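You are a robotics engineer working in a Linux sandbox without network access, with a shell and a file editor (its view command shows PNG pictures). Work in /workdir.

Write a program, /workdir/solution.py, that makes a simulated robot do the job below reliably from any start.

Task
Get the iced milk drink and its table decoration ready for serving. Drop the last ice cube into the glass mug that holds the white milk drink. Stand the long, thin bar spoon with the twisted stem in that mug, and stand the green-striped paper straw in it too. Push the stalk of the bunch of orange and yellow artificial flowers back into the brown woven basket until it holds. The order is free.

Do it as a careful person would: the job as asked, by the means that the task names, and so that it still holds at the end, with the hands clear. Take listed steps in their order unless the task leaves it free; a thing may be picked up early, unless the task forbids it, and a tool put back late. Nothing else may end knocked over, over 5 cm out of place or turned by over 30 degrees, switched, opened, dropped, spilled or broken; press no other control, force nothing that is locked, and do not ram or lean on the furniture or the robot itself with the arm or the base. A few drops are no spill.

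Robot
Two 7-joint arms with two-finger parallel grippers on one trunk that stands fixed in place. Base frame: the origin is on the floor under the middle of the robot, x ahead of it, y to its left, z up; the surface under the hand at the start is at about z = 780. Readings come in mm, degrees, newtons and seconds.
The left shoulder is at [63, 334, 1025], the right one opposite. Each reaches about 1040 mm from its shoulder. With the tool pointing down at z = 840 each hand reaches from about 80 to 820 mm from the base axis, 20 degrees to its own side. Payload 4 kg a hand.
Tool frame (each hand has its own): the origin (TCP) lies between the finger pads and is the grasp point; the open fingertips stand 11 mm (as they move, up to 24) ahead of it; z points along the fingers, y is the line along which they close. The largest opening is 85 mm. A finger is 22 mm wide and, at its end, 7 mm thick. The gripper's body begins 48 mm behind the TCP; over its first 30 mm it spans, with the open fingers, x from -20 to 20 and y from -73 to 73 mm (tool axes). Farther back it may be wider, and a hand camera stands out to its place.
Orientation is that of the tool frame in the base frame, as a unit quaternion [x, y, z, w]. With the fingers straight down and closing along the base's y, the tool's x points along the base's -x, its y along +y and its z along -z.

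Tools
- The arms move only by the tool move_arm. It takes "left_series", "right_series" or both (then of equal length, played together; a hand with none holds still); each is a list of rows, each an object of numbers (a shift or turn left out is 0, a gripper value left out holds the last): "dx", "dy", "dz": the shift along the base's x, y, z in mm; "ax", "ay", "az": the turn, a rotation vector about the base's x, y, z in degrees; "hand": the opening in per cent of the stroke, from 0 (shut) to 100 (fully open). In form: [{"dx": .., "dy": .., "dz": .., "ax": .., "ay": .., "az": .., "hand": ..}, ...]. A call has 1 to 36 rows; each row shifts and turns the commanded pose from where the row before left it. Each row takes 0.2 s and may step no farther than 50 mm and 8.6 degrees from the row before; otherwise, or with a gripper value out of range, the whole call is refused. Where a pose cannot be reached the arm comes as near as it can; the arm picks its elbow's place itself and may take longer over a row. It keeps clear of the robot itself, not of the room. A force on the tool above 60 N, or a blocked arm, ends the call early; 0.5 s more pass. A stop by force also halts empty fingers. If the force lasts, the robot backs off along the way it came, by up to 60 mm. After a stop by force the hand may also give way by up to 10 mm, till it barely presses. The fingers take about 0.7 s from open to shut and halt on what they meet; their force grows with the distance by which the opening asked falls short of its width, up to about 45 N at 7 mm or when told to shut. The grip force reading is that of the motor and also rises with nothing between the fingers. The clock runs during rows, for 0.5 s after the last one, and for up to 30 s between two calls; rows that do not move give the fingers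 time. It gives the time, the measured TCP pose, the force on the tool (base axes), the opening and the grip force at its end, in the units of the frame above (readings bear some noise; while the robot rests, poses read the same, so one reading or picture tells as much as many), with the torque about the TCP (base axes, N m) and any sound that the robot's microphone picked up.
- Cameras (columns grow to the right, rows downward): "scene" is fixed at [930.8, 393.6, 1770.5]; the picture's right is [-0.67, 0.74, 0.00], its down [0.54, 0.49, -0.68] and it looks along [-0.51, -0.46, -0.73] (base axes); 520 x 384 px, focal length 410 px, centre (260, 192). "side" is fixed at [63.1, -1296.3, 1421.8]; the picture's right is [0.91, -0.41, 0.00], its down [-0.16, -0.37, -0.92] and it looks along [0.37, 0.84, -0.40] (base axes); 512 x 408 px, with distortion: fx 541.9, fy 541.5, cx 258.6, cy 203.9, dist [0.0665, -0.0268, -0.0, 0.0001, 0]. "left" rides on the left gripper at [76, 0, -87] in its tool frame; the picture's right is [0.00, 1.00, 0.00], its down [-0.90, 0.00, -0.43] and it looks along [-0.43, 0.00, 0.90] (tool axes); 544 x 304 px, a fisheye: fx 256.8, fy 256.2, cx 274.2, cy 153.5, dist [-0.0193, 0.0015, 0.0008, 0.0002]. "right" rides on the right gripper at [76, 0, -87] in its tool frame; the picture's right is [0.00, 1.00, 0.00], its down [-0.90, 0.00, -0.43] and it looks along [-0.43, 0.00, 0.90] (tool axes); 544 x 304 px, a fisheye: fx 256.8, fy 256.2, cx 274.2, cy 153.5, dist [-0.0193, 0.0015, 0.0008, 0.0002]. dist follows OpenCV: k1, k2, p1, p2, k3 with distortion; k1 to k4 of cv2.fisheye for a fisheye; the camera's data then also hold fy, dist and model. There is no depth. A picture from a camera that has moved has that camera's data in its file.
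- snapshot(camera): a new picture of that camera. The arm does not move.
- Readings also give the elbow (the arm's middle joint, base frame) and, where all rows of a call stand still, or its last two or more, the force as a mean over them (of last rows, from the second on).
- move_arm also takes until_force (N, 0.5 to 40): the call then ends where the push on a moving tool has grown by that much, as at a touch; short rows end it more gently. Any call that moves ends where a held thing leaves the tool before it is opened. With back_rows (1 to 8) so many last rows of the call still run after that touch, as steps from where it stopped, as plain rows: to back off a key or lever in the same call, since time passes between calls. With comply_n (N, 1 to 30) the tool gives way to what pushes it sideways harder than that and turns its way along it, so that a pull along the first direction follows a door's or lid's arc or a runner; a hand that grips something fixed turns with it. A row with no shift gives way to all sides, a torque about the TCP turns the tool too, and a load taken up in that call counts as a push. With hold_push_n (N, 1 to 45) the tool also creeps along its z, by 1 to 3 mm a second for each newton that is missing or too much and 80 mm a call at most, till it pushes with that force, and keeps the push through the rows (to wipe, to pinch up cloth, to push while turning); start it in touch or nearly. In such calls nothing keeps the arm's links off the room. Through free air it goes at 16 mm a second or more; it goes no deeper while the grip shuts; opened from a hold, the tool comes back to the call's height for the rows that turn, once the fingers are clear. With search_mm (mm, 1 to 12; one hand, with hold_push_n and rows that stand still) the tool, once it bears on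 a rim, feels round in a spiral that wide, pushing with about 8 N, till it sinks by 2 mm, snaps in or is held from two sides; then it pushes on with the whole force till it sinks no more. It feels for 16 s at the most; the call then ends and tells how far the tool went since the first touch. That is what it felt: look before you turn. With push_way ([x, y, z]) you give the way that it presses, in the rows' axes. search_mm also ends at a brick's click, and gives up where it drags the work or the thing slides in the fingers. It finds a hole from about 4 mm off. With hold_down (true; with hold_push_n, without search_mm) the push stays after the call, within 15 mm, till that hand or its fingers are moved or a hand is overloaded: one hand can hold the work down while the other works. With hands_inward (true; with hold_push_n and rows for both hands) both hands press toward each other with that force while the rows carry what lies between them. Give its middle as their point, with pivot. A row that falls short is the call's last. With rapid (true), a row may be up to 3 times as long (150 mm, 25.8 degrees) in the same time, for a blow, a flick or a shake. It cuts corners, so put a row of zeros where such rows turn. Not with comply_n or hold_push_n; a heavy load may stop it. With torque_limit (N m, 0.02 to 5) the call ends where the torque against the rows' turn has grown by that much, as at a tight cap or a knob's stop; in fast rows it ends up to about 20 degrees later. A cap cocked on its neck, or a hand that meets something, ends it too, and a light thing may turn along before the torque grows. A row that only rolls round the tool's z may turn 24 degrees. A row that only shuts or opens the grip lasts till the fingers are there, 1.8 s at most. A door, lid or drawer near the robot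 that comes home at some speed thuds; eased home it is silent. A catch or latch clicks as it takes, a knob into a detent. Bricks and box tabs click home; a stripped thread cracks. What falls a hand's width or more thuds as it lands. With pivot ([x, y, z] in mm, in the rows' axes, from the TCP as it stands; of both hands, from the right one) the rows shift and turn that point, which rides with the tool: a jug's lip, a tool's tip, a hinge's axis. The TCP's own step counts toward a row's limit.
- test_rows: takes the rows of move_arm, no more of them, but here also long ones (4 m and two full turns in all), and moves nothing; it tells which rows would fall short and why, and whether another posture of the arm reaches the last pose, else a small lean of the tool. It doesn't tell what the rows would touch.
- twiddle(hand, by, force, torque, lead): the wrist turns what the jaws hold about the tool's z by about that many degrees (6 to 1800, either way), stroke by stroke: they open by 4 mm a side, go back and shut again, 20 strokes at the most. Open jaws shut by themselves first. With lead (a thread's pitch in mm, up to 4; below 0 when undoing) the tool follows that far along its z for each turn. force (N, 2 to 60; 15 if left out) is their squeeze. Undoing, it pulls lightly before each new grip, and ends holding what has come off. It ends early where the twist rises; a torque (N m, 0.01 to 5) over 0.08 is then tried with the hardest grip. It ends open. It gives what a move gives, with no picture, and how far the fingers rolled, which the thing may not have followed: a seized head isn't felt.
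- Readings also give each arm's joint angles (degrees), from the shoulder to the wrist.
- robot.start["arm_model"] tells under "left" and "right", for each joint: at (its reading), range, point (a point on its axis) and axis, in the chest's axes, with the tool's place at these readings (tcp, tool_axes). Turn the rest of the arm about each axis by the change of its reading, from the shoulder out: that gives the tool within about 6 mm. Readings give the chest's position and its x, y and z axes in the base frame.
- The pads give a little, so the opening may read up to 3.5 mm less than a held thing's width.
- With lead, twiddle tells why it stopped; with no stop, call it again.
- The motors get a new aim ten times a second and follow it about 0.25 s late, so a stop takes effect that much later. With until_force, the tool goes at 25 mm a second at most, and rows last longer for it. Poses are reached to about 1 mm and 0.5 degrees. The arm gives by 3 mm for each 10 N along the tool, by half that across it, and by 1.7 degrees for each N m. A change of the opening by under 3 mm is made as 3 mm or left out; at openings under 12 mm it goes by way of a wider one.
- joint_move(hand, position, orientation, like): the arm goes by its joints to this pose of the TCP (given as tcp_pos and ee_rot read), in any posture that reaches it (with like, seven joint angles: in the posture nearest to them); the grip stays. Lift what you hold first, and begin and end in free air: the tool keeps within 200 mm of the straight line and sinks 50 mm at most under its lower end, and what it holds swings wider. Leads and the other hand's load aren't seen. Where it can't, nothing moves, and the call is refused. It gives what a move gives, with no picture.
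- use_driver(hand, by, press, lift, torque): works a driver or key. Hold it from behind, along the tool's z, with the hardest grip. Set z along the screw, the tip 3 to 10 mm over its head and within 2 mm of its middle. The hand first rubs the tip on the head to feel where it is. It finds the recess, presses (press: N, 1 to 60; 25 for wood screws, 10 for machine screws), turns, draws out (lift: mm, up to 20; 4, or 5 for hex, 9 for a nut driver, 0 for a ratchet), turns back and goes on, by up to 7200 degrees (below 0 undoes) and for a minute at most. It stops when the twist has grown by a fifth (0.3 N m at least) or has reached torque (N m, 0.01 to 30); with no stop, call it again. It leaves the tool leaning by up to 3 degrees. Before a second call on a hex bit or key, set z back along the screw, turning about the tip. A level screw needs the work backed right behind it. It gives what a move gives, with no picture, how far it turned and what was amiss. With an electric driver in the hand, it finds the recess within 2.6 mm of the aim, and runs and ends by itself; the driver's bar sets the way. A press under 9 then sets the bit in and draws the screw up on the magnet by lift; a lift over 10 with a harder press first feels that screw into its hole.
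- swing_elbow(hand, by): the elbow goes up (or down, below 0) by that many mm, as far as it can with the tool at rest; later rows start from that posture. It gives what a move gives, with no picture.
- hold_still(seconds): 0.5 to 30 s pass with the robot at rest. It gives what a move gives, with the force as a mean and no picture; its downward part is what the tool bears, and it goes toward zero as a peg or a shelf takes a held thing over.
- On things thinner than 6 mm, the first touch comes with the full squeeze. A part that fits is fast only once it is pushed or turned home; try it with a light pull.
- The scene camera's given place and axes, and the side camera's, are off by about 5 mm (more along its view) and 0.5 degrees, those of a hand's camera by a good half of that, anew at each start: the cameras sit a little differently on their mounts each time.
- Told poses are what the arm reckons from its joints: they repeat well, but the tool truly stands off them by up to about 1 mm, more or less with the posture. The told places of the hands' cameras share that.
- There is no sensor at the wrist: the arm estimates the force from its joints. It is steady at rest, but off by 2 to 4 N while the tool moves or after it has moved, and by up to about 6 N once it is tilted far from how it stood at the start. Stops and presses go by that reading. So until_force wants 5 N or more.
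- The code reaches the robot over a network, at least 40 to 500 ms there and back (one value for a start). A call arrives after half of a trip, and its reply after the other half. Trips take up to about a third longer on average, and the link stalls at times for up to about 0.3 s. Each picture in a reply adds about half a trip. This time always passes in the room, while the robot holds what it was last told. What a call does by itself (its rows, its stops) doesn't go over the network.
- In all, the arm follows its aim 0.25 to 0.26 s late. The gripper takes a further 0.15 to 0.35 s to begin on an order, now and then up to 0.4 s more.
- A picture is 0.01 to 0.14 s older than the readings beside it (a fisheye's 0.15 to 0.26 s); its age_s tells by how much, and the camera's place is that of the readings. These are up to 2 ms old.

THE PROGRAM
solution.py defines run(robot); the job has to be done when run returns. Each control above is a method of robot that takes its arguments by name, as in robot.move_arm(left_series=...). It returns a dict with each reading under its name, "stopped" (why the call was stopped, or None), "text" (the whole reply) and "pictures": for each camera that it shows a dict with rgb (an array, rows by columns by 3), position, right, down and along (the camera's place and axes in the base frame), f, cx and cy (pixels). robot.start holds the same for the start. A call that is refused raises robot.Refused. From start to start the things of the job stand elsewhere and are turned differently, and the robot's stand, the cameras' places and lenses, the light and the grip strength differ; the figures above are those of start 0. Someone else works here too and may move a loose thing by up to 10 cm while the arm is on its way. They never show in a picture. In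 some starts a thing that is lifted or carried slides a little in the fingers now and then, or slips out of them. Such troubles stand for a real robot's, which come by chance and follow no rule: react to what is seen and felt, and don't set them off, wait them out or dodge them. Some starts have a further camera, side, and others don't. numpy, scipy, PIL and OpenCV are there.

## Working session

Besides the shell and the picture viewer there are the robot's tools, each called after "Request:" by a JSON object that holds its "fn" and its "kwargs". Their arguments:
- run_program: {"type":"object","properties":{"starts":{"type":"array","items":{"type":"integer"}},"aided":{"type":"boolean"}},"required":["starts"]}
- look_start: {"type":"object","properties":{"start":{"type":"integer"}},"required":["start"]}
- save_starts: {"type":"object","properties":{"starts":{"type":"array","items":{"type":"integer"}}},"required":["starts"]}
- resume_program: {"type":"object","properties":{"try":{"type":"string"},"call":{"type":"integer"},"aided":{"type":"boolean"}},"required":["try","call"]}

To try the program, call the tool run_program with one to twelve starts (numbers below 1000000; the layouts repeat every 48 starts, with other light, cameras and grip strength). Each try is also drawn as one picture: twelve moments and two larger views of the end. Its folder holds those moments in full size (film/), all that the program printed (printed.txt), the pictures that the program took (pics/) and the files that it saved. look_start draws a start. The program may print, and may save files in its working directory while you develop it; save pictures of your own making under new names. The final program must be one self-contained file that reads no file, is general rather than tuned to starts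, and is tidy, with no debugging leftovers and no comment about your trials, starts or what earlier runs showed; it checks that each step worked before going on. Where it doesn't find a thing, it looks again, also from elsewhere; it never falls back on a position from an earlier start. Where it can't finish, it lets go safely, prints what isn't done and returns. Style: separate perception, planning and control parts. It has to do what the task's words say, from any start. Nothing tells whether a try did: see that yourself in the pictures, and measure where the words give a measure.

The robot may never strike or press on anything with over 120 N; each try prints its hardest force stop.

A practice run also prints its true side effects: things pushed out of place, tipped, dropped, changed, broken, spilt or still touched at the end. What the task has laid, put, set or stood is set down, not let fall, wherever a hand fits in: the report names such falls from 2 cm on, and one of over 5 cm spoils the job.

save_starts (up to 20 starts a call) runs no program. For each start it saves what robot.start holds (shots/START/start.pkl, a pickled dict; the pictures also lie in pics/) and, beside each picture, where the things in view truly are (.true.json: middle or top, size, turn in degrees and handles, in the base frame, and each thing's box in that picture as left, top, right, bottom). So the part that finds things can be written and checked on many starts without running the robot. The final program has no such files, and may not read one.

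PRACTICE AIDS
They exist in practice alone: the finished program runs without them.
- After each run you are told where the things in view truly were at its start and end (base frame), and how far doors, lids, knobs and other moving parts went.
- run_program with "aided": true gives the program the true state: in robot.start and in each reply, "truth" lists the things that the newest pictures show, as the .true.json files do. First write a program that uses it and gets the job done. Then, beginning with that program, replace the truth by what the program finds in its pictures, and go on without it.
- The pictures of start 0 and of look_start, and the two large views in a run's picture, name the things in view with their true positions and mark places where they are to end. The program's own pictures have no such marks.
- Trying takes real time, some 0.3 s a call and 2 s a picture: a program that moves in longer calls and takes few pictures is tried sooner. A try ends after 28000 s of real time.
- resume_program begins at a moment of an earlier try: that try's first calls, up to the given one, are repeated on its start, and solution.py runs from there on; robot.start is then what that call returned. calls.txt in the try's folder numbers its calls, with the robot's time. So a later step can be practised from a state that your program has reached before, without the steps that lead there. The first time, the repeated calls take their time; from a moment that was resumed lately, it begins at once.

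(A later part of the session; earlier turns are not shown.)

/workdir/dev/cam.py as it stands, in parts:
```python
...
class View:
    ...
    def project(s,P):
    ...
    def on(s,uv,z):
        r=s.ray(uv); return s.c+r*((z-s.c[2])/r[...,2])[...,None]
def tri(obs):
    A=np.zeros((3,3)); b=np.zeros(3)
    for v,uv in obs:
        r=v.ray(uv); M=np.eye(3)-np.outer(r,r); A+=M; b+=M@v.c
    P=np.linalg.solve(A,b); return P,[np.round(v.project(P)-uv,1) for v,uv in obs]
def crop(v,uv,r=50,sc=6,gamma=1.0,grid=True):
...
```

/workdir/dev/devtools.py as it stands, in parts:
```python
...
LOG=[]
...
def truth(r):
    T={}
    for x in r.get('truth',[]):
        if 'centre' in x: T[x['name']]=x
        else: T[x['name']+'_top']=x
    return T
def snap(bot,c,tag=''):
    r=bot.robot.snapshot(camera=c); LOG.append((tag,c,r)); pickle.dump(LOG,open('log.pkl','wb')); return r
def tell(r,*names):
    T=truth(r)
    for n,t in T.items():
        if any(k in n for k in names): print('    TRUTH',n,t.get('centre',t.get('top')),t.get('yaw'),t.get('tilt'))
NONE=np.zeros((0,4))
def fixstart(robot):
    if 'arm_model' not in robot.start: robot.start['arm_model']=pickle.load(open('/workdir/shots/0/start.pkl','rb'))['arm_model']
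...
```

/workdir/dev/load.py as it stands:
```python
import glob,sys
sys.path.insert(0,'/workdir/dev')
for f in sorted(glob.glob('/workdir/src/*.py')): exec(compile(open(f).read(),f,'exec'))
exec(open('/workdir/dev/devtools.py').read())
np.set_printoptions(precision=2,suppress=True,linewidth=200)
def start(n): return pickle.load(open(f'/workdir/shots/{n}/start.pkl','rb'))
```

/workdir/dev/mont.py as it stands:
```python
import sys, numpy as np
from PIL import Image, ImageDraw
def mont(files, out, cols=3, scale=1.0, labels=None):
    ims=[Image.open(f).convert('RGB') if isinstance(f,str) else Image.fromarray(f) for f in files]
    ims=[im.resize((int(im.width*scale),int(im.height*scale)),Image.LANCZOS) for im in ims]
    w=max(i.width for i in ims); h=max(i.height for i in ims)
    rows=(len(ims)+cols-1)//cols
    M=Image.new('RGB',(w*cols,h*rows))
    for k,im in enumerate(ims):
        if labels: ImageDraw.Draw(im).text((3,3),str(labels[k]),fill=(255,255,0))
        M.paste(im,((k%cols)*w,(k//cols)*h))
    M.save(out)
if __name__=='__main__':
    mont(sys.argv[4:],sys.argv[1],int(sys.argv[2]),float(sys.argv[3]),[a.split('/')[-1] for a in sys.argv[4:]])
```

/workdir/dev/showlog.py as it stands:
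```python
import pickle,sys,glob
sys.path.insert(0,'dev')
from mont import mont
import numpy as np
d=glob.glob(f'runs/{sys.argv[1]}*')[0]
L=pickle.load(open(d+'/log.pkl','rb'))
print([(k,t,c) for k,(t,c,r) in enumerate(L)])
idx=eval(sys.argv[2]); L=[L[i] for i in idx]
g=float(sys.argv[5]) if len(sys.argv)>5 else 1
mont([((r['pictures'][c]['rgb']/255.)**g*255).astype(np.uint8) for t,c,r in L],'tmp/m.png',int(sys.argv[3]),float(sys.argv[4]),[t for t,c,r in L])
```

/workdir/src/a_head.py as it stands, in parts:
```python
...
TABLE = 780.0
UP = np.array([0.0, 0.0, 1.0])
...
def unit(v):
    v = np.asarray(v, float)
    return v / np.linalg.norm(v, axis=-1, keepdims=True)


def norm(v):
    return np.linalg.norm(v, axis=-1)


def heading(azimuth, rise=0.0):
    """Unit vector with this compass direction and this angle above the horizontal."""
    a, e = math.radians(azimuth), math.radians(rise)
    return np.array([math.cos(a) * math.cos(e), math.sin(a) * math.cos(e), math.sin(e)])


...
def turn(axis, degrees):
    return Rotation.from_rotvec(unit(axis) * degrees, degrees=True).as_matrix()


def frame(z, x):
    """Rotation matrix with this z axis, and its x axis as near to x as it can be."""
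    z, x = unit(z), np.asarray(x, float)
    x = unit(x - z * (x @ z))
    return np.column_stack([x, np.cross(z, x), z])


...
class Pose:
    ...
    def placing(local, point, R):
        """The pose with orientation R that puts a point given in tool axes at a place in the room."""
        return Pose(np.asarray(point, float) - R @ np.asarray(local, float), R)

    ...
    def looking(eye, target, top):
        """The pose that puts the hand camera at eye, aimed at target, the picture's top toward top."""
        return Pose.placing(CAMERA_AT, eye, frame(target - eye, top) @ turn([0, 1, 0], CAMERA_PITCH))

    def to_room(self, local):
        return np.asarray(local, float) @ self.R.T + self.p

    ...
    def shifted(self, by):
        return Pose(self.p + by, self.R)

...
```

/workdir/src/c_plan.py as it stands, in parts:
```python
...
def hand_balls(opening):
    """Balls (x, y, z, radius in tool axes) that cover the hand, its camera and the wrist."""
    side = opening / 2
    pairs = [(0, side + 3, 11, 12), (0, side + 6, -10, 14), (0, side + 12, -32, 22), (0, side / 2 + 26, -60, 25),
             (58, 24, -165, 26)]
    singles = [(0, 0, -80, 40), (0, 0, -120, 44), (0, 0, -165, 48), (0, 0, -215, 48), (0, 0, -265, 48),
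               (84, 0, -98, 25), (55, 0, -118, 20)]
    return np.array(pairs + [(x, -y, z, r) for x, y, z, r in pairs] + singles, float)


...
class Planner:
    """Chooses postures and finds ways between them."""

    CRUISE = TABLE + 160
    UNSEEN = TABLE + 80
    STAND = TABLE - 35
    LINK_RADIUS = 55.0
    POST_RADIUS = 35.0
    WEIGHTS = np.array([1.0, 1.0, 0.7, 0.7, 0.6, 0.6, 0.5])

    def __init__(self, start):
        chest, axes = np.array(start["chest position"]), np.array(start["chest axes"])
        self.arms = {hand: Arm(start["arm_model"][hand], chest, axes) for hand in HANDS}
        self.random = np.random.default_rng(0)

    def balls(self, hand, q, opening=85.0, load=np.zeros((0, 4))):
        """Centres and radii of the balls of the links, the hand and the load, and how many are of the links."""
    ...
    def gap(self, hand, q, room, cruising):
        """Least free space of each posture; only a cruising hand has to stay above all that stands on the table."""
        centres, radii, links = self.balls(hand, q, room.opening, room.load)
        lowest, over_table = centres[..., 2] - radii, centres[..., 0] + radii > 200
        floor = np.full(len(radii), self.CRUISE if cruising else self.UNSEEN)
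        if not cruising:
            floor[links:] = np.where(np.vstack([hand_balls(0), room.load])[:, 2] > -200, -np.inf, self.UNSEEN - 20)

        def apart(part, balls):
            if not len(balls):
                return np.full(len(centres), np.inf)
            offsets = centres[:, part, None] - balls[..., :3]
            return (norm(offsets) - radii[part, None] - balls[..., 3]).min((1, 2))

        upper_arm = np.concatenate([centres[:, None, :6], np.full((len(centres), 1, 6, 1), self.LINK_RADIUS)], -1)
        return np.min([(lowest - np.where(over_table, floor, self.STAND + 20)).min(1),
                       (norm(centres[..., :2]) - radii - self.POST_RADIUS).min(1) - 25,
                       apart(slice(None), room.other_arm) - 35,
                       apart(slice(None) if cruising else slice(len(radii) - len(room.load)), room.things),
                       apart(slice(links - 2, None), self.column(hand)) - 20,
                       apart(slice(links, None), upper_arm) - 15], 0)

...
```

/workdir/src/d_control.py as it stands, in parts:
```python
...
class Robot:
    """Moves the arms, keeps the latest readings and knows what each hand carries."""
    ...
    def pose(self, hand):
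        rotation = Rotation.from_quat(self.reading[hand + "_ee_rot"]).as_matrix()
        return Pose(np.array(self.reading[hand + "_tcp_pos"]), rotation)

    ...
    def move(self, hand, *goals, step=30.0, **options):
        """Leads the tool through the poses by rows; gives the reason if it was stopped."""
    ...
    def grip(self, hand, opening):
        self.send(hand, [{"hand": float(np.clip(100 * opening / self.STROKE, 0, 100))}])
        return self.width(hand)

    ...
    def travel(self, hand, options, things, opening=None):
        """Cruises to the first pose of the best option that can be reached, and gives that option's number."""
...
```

Request:
{"fn": "run_program", "kwargs": {"starts": [0], "aided": true}}

```text
start 0: the program crashed; ended at 50 s after 31 calls; force stops 0; side effects: none; picture: runs/009_start0/film.png
truly, at the start (base frame, mm): ice cube middle [772.0, -374.0, 796.0], turned 143.0 degrees; glass mug middle [364.0, -48.0, 846.0], turned 153.0 degrees; bar spoon middle [327.0, -378.0, 784.0], turned 113.0 degrees; glass mug top [385.0, -59.0, 791.0], turned 153.0 degrees; paper straw middle [485.0, -302.0, 783.0], turned -46.0 degrees; woven flower basket middle [783.0, -237.0, 826.0], turned 39.0 degrees; artificial flower bunch middle [428.0, 204.0, 836.0], turned -138.0 degrees; clear plastic tub middle [650.0, 0.0, 812.0], turned -88.0 degrees; coconut jelly middle [649.0, 0.0, 790.0]
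truly, at the end (base frame, mm): ice cube middle [772.0, -374.0, 796.0], turned 143.0 degrees; glass mug middle [364.0, -48.0, 846.0], turned 153.0 degrees; bar spoon middle [327.0, -378.0, 784.0], turned 113.0 degrees; glass mug top [385.0, -59.0, 791.0], turned 153.0 degrees; paper straw middle [485.0, -302.0, 783.0], turned -46.0 degrees; woven flower basket middle [783.0, -237.0, 826.0], turned 39.0 degrees; lid middle [1010.0, -270.0, 990.0], turned -60.0 degrees; glass ice bowl middle [800.0, -395.0, 798.0], turned -90.0 degrees; water bottle middle [1010.0, -270.0, 886.0], turned -60.0 degrees; spoon middle [620.0, -420.0, 789.0], turned -4.0 degrees; cereal bowl middle [950.0, -440.0, 814.0], turned -90.0 degrees; clear plastic tub middle [650.0, 0.0, 812.0], turned -88.0 degrees; serving spoon middle [650.0, -485.0, 791.0], turned 3.0 degrees; coconut jelly middle [649.0, 0.0, 790.0]; artificial flower bunch middle [428.0, 204.0, 836.0], turned -138.0 degrees; clear tub lid middle [980.0, 30.0, 785.0], turned -92.0 degrees
25, 2, 68, -1, 87, 70] F [3.7, -0.5, 1.3] w 30.0 0.1
[23.4] rows left 1 p [519.8, 149.9, 1080.3] q [23, 25, 2, 68, -1, 87, 70] F [2.3, 0.4, 1.2] w 85.2 0.1
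    ranked left 1 [(0, 33), (0, 33), (0, 35), (0, 35)]
[26.7] hop left 4.6 p [406.5, 258.4, 1209.0] q [51, -1, 29, 79, 12, 94, 114] F [0.5, 0.5, 0.9] w 85.2 0.0
[29.6] hop left 0.9 p [349.9, 400.5, 1149.7] q [90, -28, 64, 91, 26, 101, 157] F [1.5, 0.8, -0.1] w 85.2 0.2
    ranked right 4 [(2, 83), (2, 85), (2, 85), (2, 85)]
[31.7] hop right 0.4 p [624.4, -183.3, 1110.4] q [125, -53, 115, 97, -48, 46, 132] F [-5.1, -0.3, -2.0] w 85.2 0.0
[33.9] hop right 4.8 p [731.3, -420.9, 1219.7] q [109, -38, 107, 86, -20, 25, 110] F [-1.7, -0.2, 0.7] w 85.2 0.1
[35.8] hop right 2.4 p [689.8, -592.5, 1498.0] q [94, -20, 103, 76, -4, 4, 98] F [-5.7, -1.3, -1.1] w 85.2 0.0
[37.9] hop right 3.0 p [628.9, -585.4, 1650.0] q [87, -12, 101, 70, 13, -6, 84] F [-3.2, -1.4, -1.5] w 85.2 0.1
[39.1] hop right 2.1 p [570.4, -504.4, 1772.2] q [78, -4, 96, 65, 22, -16, 78] F [-3.6, -0.9, -1.2] w 85.2 0.0
[40.7] hop right 0.6 p [541.8, -372.1, 1836.3] q [72, 4, 96, 60, 33, -27, 68] F [-5.1, 0.1, -1.9] w 85.2 0.0
[42.9] hop right 1.9 p [553.5, -221.9, 1830.5] q [65, 12, 90, 55, 45, -36, 61] F [-4.7, -0.8, 0.1] w 85.2 0.0
[44.3] hop right 3.2 p [602.8, -92.3, 1755.5] q [57, 20, 86, 50, 58, -46, 52] F [-3.8, -1.5, 0.0] w 85.2 0.1
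[45.7] hop right 3.5 p [673.8, -12.4, 1624.3] q [50, 28, 83, 45, 70, -56, 42] F [-2.2, -0.6, -0.7] w 85.2 0.1
[48.3] hop right 0.8 p [789.0, -39.3, 1291.9] q [35, 46, 81, 34, 91, -78, 23] F [-2.6, -1.3, 0.9] w 85.2 0.0
[50.2] hop right 1.3 p [774.2, -236.9, 1016.1] q [20, 62, 76, 24, 113, -98, 5] F [-0.9, 1.4, 1.7] w 85.2 0.1
    ranked right 4 []
    ranked right 4 []
    ranked right 4 []
    ranked right 4 []
Traceback (most recent call last):
  File "solution.py", line 469, in run
    bot.travel('right',[(abs(t),[Pose.looking(eye,b+[t*4,0,0],[-1,0,0])]) for t in range(0,40,10)],NONE); snap(bot,'right','b%d'%k)
    ~~~~~~~~~~^^^^^^^^^^^^^^^^^^^^^^^^^^^^^^^^^^^^^^^^^^^^^^^^^^^^^^^^^^^^^^^^^^^^^^^^^^^^^^^^^^^^^^^^^^
  File "solution.py", line 420, in travel
    raise Trouble(f"the {hand} arm finds no way to where it is needed")
<run_path>.Trouble: the right arm finds no way to where it is needed
```

```bash
cd /workdir; python3 dev/showlog.py 009 "[0,1,3,4,5,6]" 2 1.5 0.7
```

```text
[(0, 'side open', 'right'), (1, 'front shut', 'right'), (2, 'front 30', 'right'), (3, 'front 85', 'right'), (4, 'b0', 'right')]Traceback (most recent call last):
  File "/workdir/dev/showlog.py", line 8, in <module>
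    idx=eval(sys.argv[2]); L=[L[i] for i in idx]
                              ~^^^
IndexError: list index out of range
```

View /workdir/tmp/m.png

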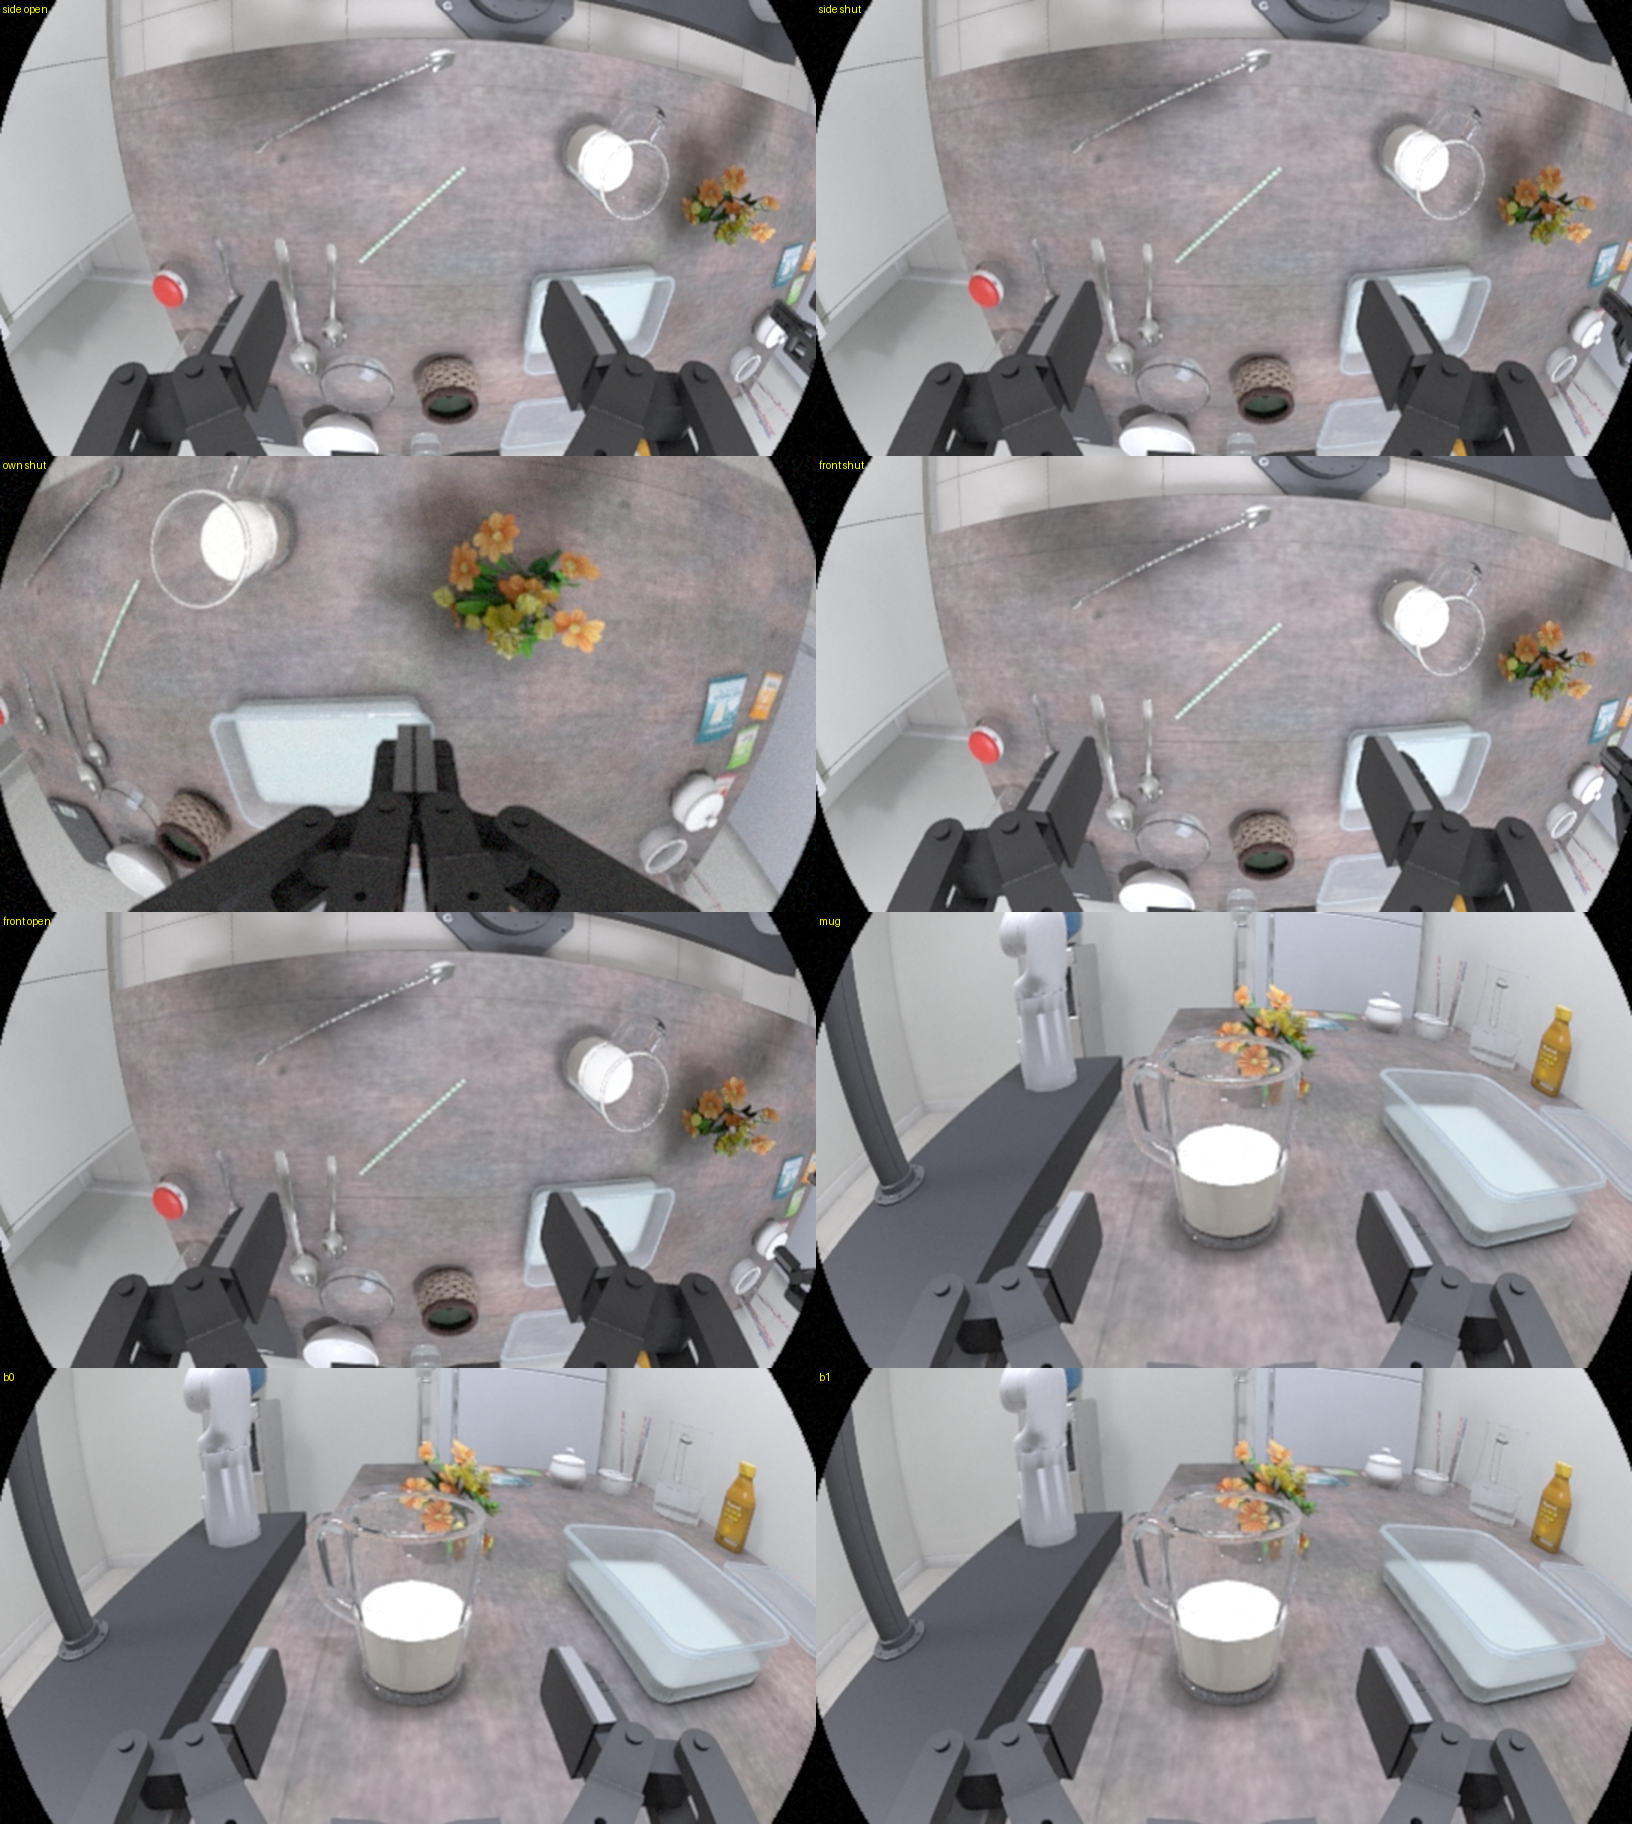

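```bash
cd /workdir; python3 - <<'E'
import sys; sys.path.insert(0,'dev')
exec(open('dev/load.py').read())
from cam import *; from mont import mont
L=pickle.load(open(glob.glob('runs/009*/log.pkl')[0],'rb'))
ims=[]
for k,(R,w) in {0:(frame([0,0,-1],[-1,0,0]),85),2:(frame([0,0,-1],[0,-1,0]),30)}.items():
    v=View(L[k][2]['pictures']['right']); P=Pose(np.array([520.,150,1080]),R)
    im=cv2.resize(((v.rgb/255.)**.6*255).astype(np.uint8),None,fx=2.5,fy=2.5,interpolation=cv2.INTER_CUBIC)
    for b in hand_balls(w):
        c=P.to_room(b[:3]); u=v.project(c); r=b[3]/norm(c-v.c)*257
        cv2.circle(im,tuple(((u+.5)*2.5).astype(int)),int(r*2.5),(255,0,0),1)
    ims.append(im[:,400:960])
v=View(L[4][2]['pictures']['right']); u=v.project([783,-237,850]); ims.append(crop(v,u,55,5,.6))
mont(ims,'tmp/m.png',3)
print(v.c)
E
```

```text
[ 681.9 -236.5 1085.8]
```

View /workdir/tmp/m.png

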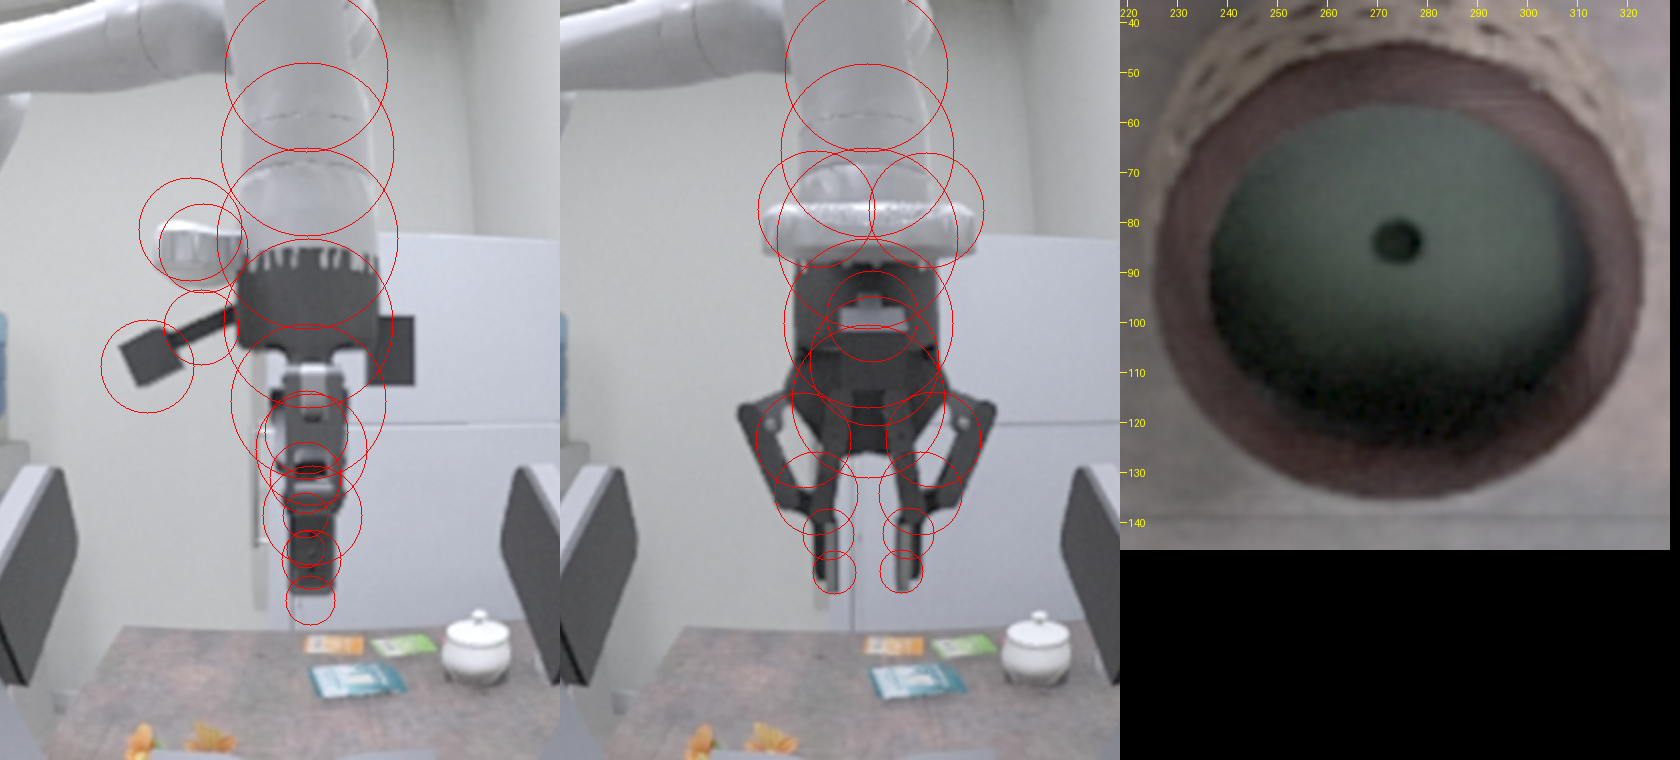

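```bash
cd /workdir; python3 - <<'E'
s=open('src/c_plan.py').read()
s=s.replace('''(0, side + 12, -32, 22), (0, side / 2 + 26, -60, 25),
             (58, 24, -165, 26)]''','''(0, side + 12, -32, 22), (0, side / 3 + 41, -64, 23),
             (58, 28, -160, 24)]''')
s=s.replace('''(84, 0, -98, 25), (55, 0, -118, 20)]''','''(84, 0, -100, 23), (55, 0, -118, 16), (-42, 0, -105, 27)]''')
s=s.replace('''    STAND = TABLE - 35
''','''    STAND = TABLE - 35
    CEILING = TABLE + 680
    FARTHEST = 1060.0
''')
s=s.replace('''                       (norm(centres[..., :2])''','''                       (self.CEILING - centres[:, -1, 2]),
                       (self.FARTHEST - centres[..., 0] - radii).min(1) + (0 if cruising else 100),
                       (norm(centres[..., :2])''')
s=s.replace("(self.CEILING - centres[:, -1, 2]),","self.CEILING - centres[:, links, 2],")
open('src/c_plan.py','w').write(s)
exec(open('dev/load.py').read())
from cam import *
L=pickle.load(open(glob.glob('runs/009*/log.pkl')[0],'rb')); v=View(L[4][2]['pictures']['right'])
L=pickle.load(open('runs/004_start0/log.pkl','rb'))
V={t:View(r['pictures'][c]) for t,c,r in L}
s=1.75
def P(x,y): return np.array([(x%952)/s-.2,(y%532)/s-.2])
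print(tri([(v,np.array([273.7,83.6])),(V['i0'],P(1611,1366)),(V['i1'],P(745,316)),(V['i2'],P(1661,308)),(V['i3'],P(703,842))]))
for z in (865,869,873): print(z,v.on(np.array([[225,88],[323,88],[274,135],[274,44],[236.5,88],[312.5,88],[274,56]]),z)[:,:2].round(1).tolist())
E
cat > dev/e5.py <<'E'
def flower_truth(T):
    t=T['artificial flower bunch']; c=np.array(t['centre'])
    tip=c+[402.65-428,253.7-204,784.0-836]
    return tip, heading(-54.6,35)
def flower_grasp(tip,a,s,phi,psi=0,zt=17):
    out=turn(a,psi)@unit(UP-a*(UP@a))
    z=-(out*math.cos(math.radians(phi))+a*math.sin(math.radians(phi)))
    return Pose.placing([0,0,zt],tip+a*s,frame(z,-a))
def run(robot):
    fixstart(robot); bot=Robot(robot); T=truth(robot.start)
    tip,a=flower_truth(T)
    bot.travel('right',[(0,[Pose.looking(np.array([450,-120,1080.]),tip,UP)])],NONE)
    G=flower_grasp(tip,a,42,30)
    back=flower_grasp(tip,a,20,30).shifted(-G.R[:,2]*25)
    hov=back.shifted([-20,30,150])
    bot.grip('left',25)
    bot.travel('left',[(0,[hov,back,G,G.shifted(UP*200)])],NONE)
    bot.move('left',back); tell(snap(bot,'left','back'),'bunch')
    for s in (20,26,32,37,42):
        bot.move('left',flower_grasp(tip,a,s,30),step=10); tell(snap(bot,'left','s%d'%s),'bunch')
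    snap(bot,'right','at')
    bot.grip('left',0); tell(snap(bot,'left','shut'),'bunch')
    bot.move('left',G.shifted(UP*200)); tell(snap(bot,'left','up'),'bunch');snap(bot,'right','up')
E
cat src/a_head.py src/c_plan.py src/d_control.py dev/devtools.py dev/e5.py > solution.py
```

```text
(array([ 777.84, -237.84,  841.85]), [array([-0.1,  0.1]), array([ 0.7, -0.1]), array([0.6, 1. ]), array([-0.8, -0.3]), array([-0.7, -0.6])])
865 [[772.3, -283.0], [772.2, -191.7], [825.1, -237.4], [731.0, -237.3], [772.6, -272.2], [772.5, -201.7], [742.1, -237.3]]
869 [[770.6, -282.2], [770.6, -192.6], [822.5, -237.4], [730.1, -237.3], [771.0, -271.5], [770.9, -202.3], [741.0, -237.3]]
873 [[769.0, -281.4], [768.9, -193.4], [819.9, -237.3], [729.2, -237.3], [769.3, -270.9], [769.2, -202.9], [739.9, -237.3]]
```

Request:
{"fn": "run_program", "kwargs": {"starts": [0], "aided": true}}

```text
start 0: the program ran to its end; ended at 38 s after 29 calls; force stops 0; side effects: none; picture: runs/010_start0/film.png
truly, at the start (base frame, mm): ice cube middle [772.0, -374.0, 796.0], turned 143.0 degrees; glass mug middle [364.0, -48.0, 846.0], turned 153.0 degrees; bar spoon middle [327.0, -378.0, 784.0], turned 113.0 degrees; glass mug top [385.0, -59.0, 791.0], turned 153.0 degrees; paper straw middle [485.0, -302.0, 783.0], turned -46.0 degrees; woven flower basket middle [783.0, -237.0, 826.0], turned 39.0 degrees; artificial flower bunch middle [428.0, 204.0, 836.0], turned -138.0 degrees; clear plastic tub middle [650.0, 0.0, 812.0], turned -88.0 degrees; coconut jelly middle [649.0, 0.0, 790.0]
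truly, at the end (base frame, mm): ice cube middle [772.0, -374.0, 796.0], turned 143.0 degrees; glass mug middle [364.0, -48.0, 846.0], turned 153.0 degrees; bar spoon middle [327.0, -378.0, 784.0], turned 113.0 degrees; glass mug top [385.0, -59.0, 791.0], turned 153.0 degrees; paper straw middle [485.0, -302.0, 783.0], turned -46.0 degrees; woven flower basket middle [783.0, -237.0, 826.0], turned 39.0 degrees; artificial flower bunch middle [410.0, 179.0, 824.0], turned -53.0 degrees; clear plastic tub middle [650.0, 0.0, 812.0], turned -88.0 degrees; coconut jelly middle [649.0, 0.0, 790.0]; milk powder sachet middle [590.0, 570.0, 786.0], turned -82.0 degrees
6.8] rows left 1 p [457.8, 43.5, 1186.9] q [34, 27, -4, 45, 2, 108, 143] F [1.5, -1.0, 0.0] w 25.5 0.0
    ranked left 1 [(0, 37), (0, 37), (0, 37), (0, 37)]
[9.8] hop left 2.8 p [464.4, 66.0, 1164.3] q [34, 24, 2, 53, -1, 102, 111] F [1.5, -0.8, 0.4] w 25.5 0.0
[12.2] hop left 2.8 p [467.6, 92.9, 1140.9] q [34, 22, 6, 62, -2, 96, 77] F [0.8, 0.5, -1.5] w 25.5 0.0
[14.8] hop left 0.2 p [467.4, 122.4, 1116.6] q [32, 19, 6, 70, -2, 90, 42] F [0.6, 0.6, 0.9] w 25.5 0.1
[17.2] hop left 2.8 p [462.0, 154.1, 1090.9] q [33, 16, 13, 79, -3, 84, 10] F [0.7, -0.2, 0.4] w 25.5 0.0
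[19.7] hop left 1.4 p [451.3, 186.0, 1065.6] q [29, 13, 12, 88, -3, 77, -26] F [1.8, 0.4, 1.3] w 25.5 0.0
[22.2] hop left 0.8 p [436.1, 217.5, 1039.0] q [30, 10, 18, 97, -5, 71, -58] F [1.2, -0.4, 0.3] w 25.5 0.0
[24.7] hop left 2.3 p [416.1, 246.8, 1013.8] q [31, 8, 23, 105, -6, 65, -92] F [2.6, -1.2, -0.2] w 25.5 0.2
[27.2] hop left 3.1 p [390.1, 273.6, 987.7] q [31, 5, 27, 114, -7, 59, -126] F [1.8, -0.1, 0.4] w 25.5 0.1
[29.0] rows left 6 p [409.4, 243.5, 836.5] q [24, 24, 17, 124, -21, 31, -116] F [0.8, -0.2, 2.7] w 25.5 0.0
    TRUTH artificial flower bunch [436.0, 198.0, 836.0] -140.0 55
[30.3] rows left 3 p [413.1, 241.7, 824.1] q [21, 26, 14, 125, -24, 27, -112] F [-3.7, 0.0, 27.9] w 25.5 0.1
    TRUTH artificial flower bunch [437.0, 198.0, 836.0] -140.0 55
[31.2] rows left 1 p [414.3, 237.7, 815.6] q [22, 27, 15, 124, -24, 27, -114] F [0.7, 0.9, 0.1] w 25.5 0.1
    TRUTH artificial flower bunch [487.0, 213.0, 825.0] -125.0 55
[32.2] rows left 1 p [416.5, 233.8, 819.5] q [24, 27, 16, 123, -23, 28, -115] F [-0.3, 0.8, -0.8] w 25.5 0.2
    TRUTH artificial flower bunch [488.0, 212.0, 825.0] -124.0 55
[33.2] rows left 1 p [419.2, 230.7, 822.1] q [25, 27, 16, 123, -23, 29, -116] F [0.4, 0.3, 0.7] w 25.5 0.0
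    TRUTH artificial flower bunch [490.0, 210.0, 825.0] -123.0 55
[34.1] rows left 1 p [421.5, 227.0, 825.5] q [26, 27, 17, 122, -22, 30, -117] F [1.4, -0.2, 0.3] w 25.5 0.1
    TRUTH artificial flower bunch [492.0, 209.0, 826.0] -123.0 55
[35.8] rows left 1 p [421.5, 227.1, 825.2] q [26, 27, 17, 122, -22, 30, -117] F [1.4, -0.2, 0.4] w 20.1 36.1
    TRUTH artificial flower bunch [493.0, 209.0, 826.0] -123.0 55
[37.8] rows left 7 p [420.9, 226.6, 991.0] q [34, 10, 24, 107, -9, 60, -131] F [1.4, -0.8, -0.4] w 0.0 36.2 stopped in row 6 (left hand): the held thing left the tool; the commanded pose is now the measured one
    TRUTH artificial flower bunch [409.0, 178.0, 824.0] -52.0 55
```

```bash
cd /workdir; python3 dev/showlog.py 010 "[0,1,6,7,9]" 3 1.1 0.7
```

```text
[(0, 'back', 'left'), (1, 's20', 'left'), (2, 's26', 'left'), (3, 's32', 'left'), (4, 's37', 'left'), (5, 's42', 'left'), (6, 'at', 'right'), (7, 'shut', 'left'), (8, 'up', 'left'), (9, 'up', 'right')]
```

View /workdir/tmp/m.png

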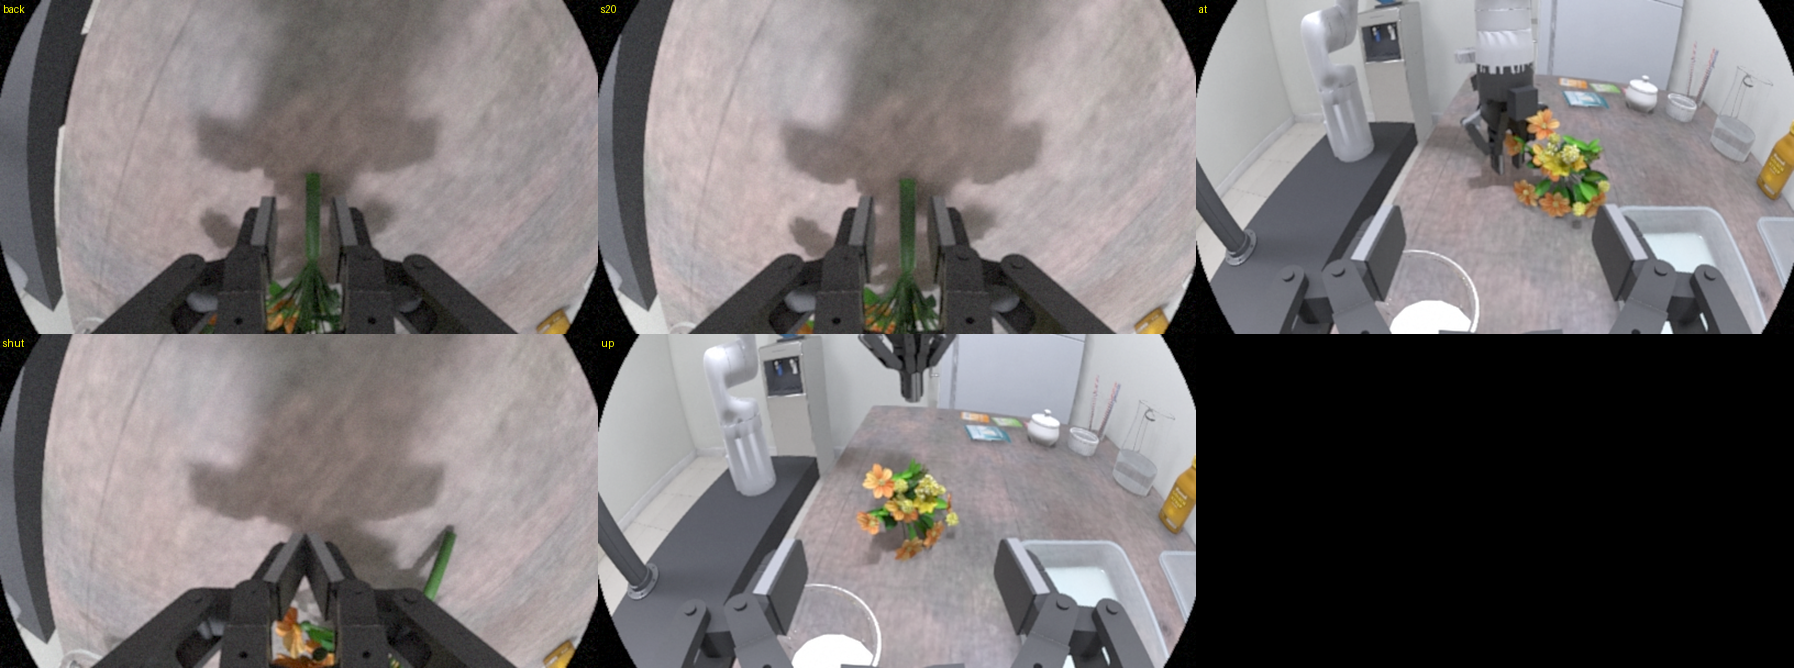

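```bash
cd /workdir; cat > dev/fl.py <<'E'
def flower_truth(T):
    t=T['artificial flower bunch']; c=np.array(t['centre'])
    tip=c+[402.65-428,253.7-204,784.0-836]
    return tip, heading(-54.6,35)
def flower_grasp(tip,a,s,phi,psi=0,zt=17):
    out=turn(a,psi)@unit(UP-a*(UP@a))
    z=-(out*math.cos(math.radians(phi))+a*math.sin(math.radians(phi)))
    return Pose.placing([0,0,zt],tip+a*s,frame(z,-a))
E
cat > dev/e5.py <<'E'
def run(robot):
    fixstart(robot); bot=Robot(robot); T=truth(robot.start)
    tip,a=flower_truth(T)
    phi=0
    G=flower_grasp(tip,a,38,phi)
    back=G.shifted(-G.R[:,2]*60-a*15)
    hov=back.shifted([-20,30,130])
    bot.grip('left',25)
    bot.travel('left',[(0,[hov,back,G,G.shifted(UP*200)])],NONE)
    bot.move('left',back); tell(snap(bot,'left','back'),'bunch')
    bot.move('left',G.shifted(-a*15),G,step=10); tell(snap(bot,'left','at'),'bunch')
    bot.grip('left',0); tell(snap(bot,'left','shut'),'bunch')
    bot.move('left',G.shifted(UP*220)); tell(snap(bot,'left','up'),'bunch')
    bot.load['left']=np.array([[-65,0,17,85.]])
    c=np.array([560,0,1120.])
    for az in (-180,-150,-120,-90,-60,-30,0,30):
        try: bot.travel('left',[(0,[Pose.placing([0,0,17],c,frame(heading(az),-UP))])],NONE)
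        except Trouble: print('no',az); continue
        lp=bot.pose('left')
        for k,(vaz,el) in enumerate([(-120,10),(-120,45)] if az%60 else [(-120,45),(-120,10)]):
            t=c+[0,0,50]
            try: bot.travel('right',[(abs(r),[Pose.looking(t+heading(vaz,el)*290,t,turn(heading(vaz,el),r)@UP)]) for r in (-60,-30,0,30,60)],NONE)
            except Trouble: print('no view',az,el); continue
            r=snap(bot,'right',f'{az} {el}'); r['lp']=(lp.p,lp.R); tell(r,'bunch')
    pickle.dump(LOG,open('log.pkl','wb'))
E
cat src/a_head.py src/c_plan.py src/d_control.py dev/devtools.py dev/fl.py dev/e5.py > solution.py
```

```text
(no output)
```

Request:
{"fn": "run_program", "kwargs": {"starts": [0], "aided": true}}

```text
start 0: the program ran to its end; ended at 110 s after 63 calls; force stops 0; side effects: flower bunch is still touched; picture: runs/011_start0/film.png
truly, at the start (base frame, mm): ice cube middle [772.0, -374.0, 796.0], turned 143.0 degrees; glass mug middle [364.0, -48.0, 846.0], turned 153.0 degrees; bar spoon middle [327.0, -378.0, 784.0], turned 113.0 degrees; glass mug top [385.0, -59.0, 791.0], turned 153.0 degrees; paper straw middle [485.0, -302.0, 783.0], turned -46.0 degrees; woven flower basket middle [783.0, -237.0, 826.0], turned 39.0 degrees; artificial flower bunch middle [428.0, 204.0, 836.0], turned -138.0 degrees; clear plastic tub middle [650.0, 0.0, 812.0], turned -88.0 degrees; coconut jelly middle [649.0, 0.0, 790.0]
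truly, at the end (base frame, mm): ice cube middle [772.0, -374.0, 796.0], turned 143.0 degrees; glass mug middle [364.0, -48.0, 846.0], turned 153.0 degrees; bar spoon middle [327.0, -378.0, 784.0], turned 113.0 degrees; glass mug top [385.0, -59.0, 791.0], turned 153.0 degrees; paper straw middle [485.0, -302.0, 783.0], turned -46.0 degrees; woven flower basket middle [783.0, -237.0, 826.0], turned 39.0 degrees; artificial flower bunch middle [620.0, -11.0, 1109.0], turned -94.0 degrees; clear plastic tub middle [650.0, 0.0, 812.0], turned -88.0 degrees; coconut jelly middle [649.0, 0.0, 790.0]
truly, parts that move: golden syrup bottle flip lid turns from 0 (shut) to 150 (open) degrees: -0 at the start, -0 to -0 on the way, -0 at the end
-101, 27, -32] F [3.2, 0.4, -0.3] w 8.7 44.8
    refused
[77.3] rows left 6 p [637.4, 174.0, 1077.5] q [-19, 16, -33, 113, -102, 4, -30] F [2.0, 1.2, 2.5] w 8.7 44.9
    ranked left 1 [(0, 57), (0, 57), (0, 57), (0, 57)]
    refused
[79.6] rows left 3 p [641.2, 194.4, 1061.2] q [56, 17, 48, 118, -150, 8, 14] F [0.1, 1.0, 1.1] w 8.7 44.9
    ranked left 1 [(0, 72), (0, 72), (0, 72), (0, 72)]
[82.5] hop left 2.9 p [594.1, 165.2, 1021.3] q [48, 14, 31, 119, -129, -3, -20] F [0.6, 1.2, 2.4] w 8.7 45.2
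[84.7] hop left 1.9 p [564.5, 151.8, 1022.5] q [39, 11, 13, 119, -114, -14, -48] F [0.9, 1.1, 0.3] w 8.7 44.5
[87.0] hop left 1.8 p [555.4, 136.1, 1064.4] q [35, 8, 0, 121, -95, -24, -79] F [1.6, 0.9, 0.7] w 8.7 44.3
[89.3] hop left 1.6 p [549.6, 101.7, 1143.8] q [27, 4, -17, 121, -77, -35, -109] F [2.2, 2.3, 0.1] w 8.7 45.5
[91.7] hop left 1.8 p [579.0, 89.3, 1121.4] q [18, 16, -26, 128, -45, -54, -135] F [1.6, 1.4, 1.0] w 8.7 44.2
[94.1] hop left 1.2 p [545.3, 8.2, 1119.9] q [8, 28, -39, 136, -13, -73, -158] F [2.7, 2.1, 0.1] w 8.7 44.9
    ranked right 5 [(3, 30), (3, 30), (3, 31), (3, 32)]
[95.0] hop right 0.4 p [483.2, -164.4, 1174.9] q [118, -43, 124, 124, 99, -69, 1] F [-5.6, -1.6, -1.3] w 85.2 0.2
    TRUTH artificial flower bunch [606.0, -40.0, 1112.0] -124.0 100
    ranked right 5 [(2, 17), (2, 18), (2, 21), (2, 23)]
[98.2] hop right 5.1 p [495.6, -166.9, 1230.6] q [110, -19, 122, 115, 101, -72, -40] F [-1.8, -3.1, -0.3] w 85.2 0.1
[101.1] hop right 4.3 p [486.3, -129.0, 1274.8] q [104, 9, 127, 107, 101, -82, -81] F [-2.9, -1.4, 0.7] w 85.2 0.0
    TRUTH artificial flower bunch [606.0, -40.0, 1113.0] -123.0 100
    ranked left 1 [(0, 11), (0, 11), (0, 11), (0, 11)]
[104.5] hop left 1.9 p [543.1, 0.1, 1119.5] q [33, 38, -42, 118, -59, -97, -141] F [0.3, 2.7, 1.1] w 8.7 45.2
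    ranked right 5 [(2, 0), (2, 1), (2, 3), (2, 17)]
[105.5] hop right 0.2 p [486.3, -129.0, 1274.7] q [104, 9, 127, 107, 101, -82, -81] F [-2.7, -1.5, -0.3] w 85.2 0.0
    TRUTH artificial flower bunch [620.0, -12.0, 1112.0] -94.0 100
    ranked right 5 [(3, 50), (3, 50), (3, 50), (3, 51)]
[108.7] hop right 8.4 p [484.2, -167.1, 1247.6] q [109, -16, 124, 115, 100, -77, -40] F [-3.7, -0.7, 0.2] w 85.2 0.0
    refused
[110.3] rows right 3 p [482.6, -163.7, 1174.3] q [116, -47, 118, 124, 100, -63, 1] F [-4.0, -1.0, -0.2] w 85.2 0.1
    TRUTH artificial flower bunch [620.0, -11.0, 1109.0] -94.0 104
    ranked left 1 []
    ranked left 1 []
    ranked left 1 []
    ranked left 1 []
no 30
```

```bash
cd /workdir; grep -E "TRUTH|no |rows left|refused" runs/011*/printed.txt | cut -c1-200 | head -40
```

```text
[1.4] rows left 1 p [458.0, 43.6, 1186.7] q [34, 27, -4, 45, 2, 108, 143] F [0.1, 0.1, 0.1] w 24.9 0.2
[17.4] rows left 5 p [387.4, 274.7, 859.9] q [-27, 22, -6, 142, -80, 32, -28] F [2.1, 2.2, -0.5] w 24.9 0.0
    TRUTH artificial flower bunch [428.0, 204.0, 836.0] -138.0 55
[19.7] rows left 8 p [415.0, 235.8, 819.6] q [-17, 32, -8, 142, -106, 29, -10] F [3.2, 2.0, 0.9] w 24.9 0.0
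    TRUTH artificial flower bunch [428.0, 204.0, 836.0] -138.0 55
[21.1] rows left 1 p [414.9, 236.1, 819.5] q [-17, 32, -8, 142, -106, 29, -10] F [2.6, 1.5, 1.4] w 8.7 44.4
    TRUTH artificial flower bunch [426.0, 203.0, 836.0] -139.0 55
[23.8] rows left 8 p [414.9, 236.0, 1040.5] q [-10, -3, 2, 121, -41, 53, -91] F [2.7, 1.8, 1.1] w 8.7 44.4
    TRUTH artificial flower bunch [428.0, 195.0, 975.0] -170.0 150
no -180
no -150
    TRUTH artificial flower bunch [519.0, -45.0, 1114.0] 146.0 97
    refused
    TRUTH artificial flower bunch [519.0, -45.0, 1114.0] 146.0 97
    TRUTH artificial flower bunch [547.0, -60.0, 1114.0] 176.0 97
    TRUTH artificial flower bunch [547.0, -60.0, 1114.0] 176.0 97
    TRUTH artificial flower bunch [579.0, -58.0, 1114.0] -154.0 97
    refused
    TRUTH artificial flower bunch [579.0, -58.0, 1114.0] -154.0 97
    refused
[77.3] rows left 6 p [637.4, 174.0, 1077.5] q [-19, 16, -33, 113, -102, 4, -30] F [2.0, 1.2, 2.5] w 8.7 44.9
    refused
[79.6] rows left 3 p [641.2, 194.4, 1061.2] q [56, 17, 48, 118, -150, 8, 14] F [0.1, 1.0, 1.1] w 8.7 44.9
    TRUTH artificial flower bunch [606.0, -40.0, 1112.0] -124.0 100
    TRUTH artificial flower bunch [606.0, -40.0, 1113.0] -123.0 100
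    TRUTH artificial flower bunch [620.0, -12.0, 1112.0] -94.0 100
    refused
    TRUTH artificial flower bunch [620.0, -11.0, 1109.0] -94.0 104
no 30
```

```bash
cd /workdir; python3 dev/showlog.py 011 "[1,2,3,4,5,6,7,8,9]" 3 1.1 0.7
```

```text
[(0, 'back', 'left'), (1, 'at', 'left'), (2, 'shut', 'left'), (3, 'up', 'left'), (4, '-120 45', 'right'), (5, '-120 10', 'right'), (6, '-90 10', 'right'), (7, '-90 45', 'right'), (8, '-60 45', 'right'), (9, '-60 10', 'right'), (10, '-30 10', 'right'), (11, '-30 45', 'right'), (12, '0 45', 'right'), (13, '0 10', 'right')]
```

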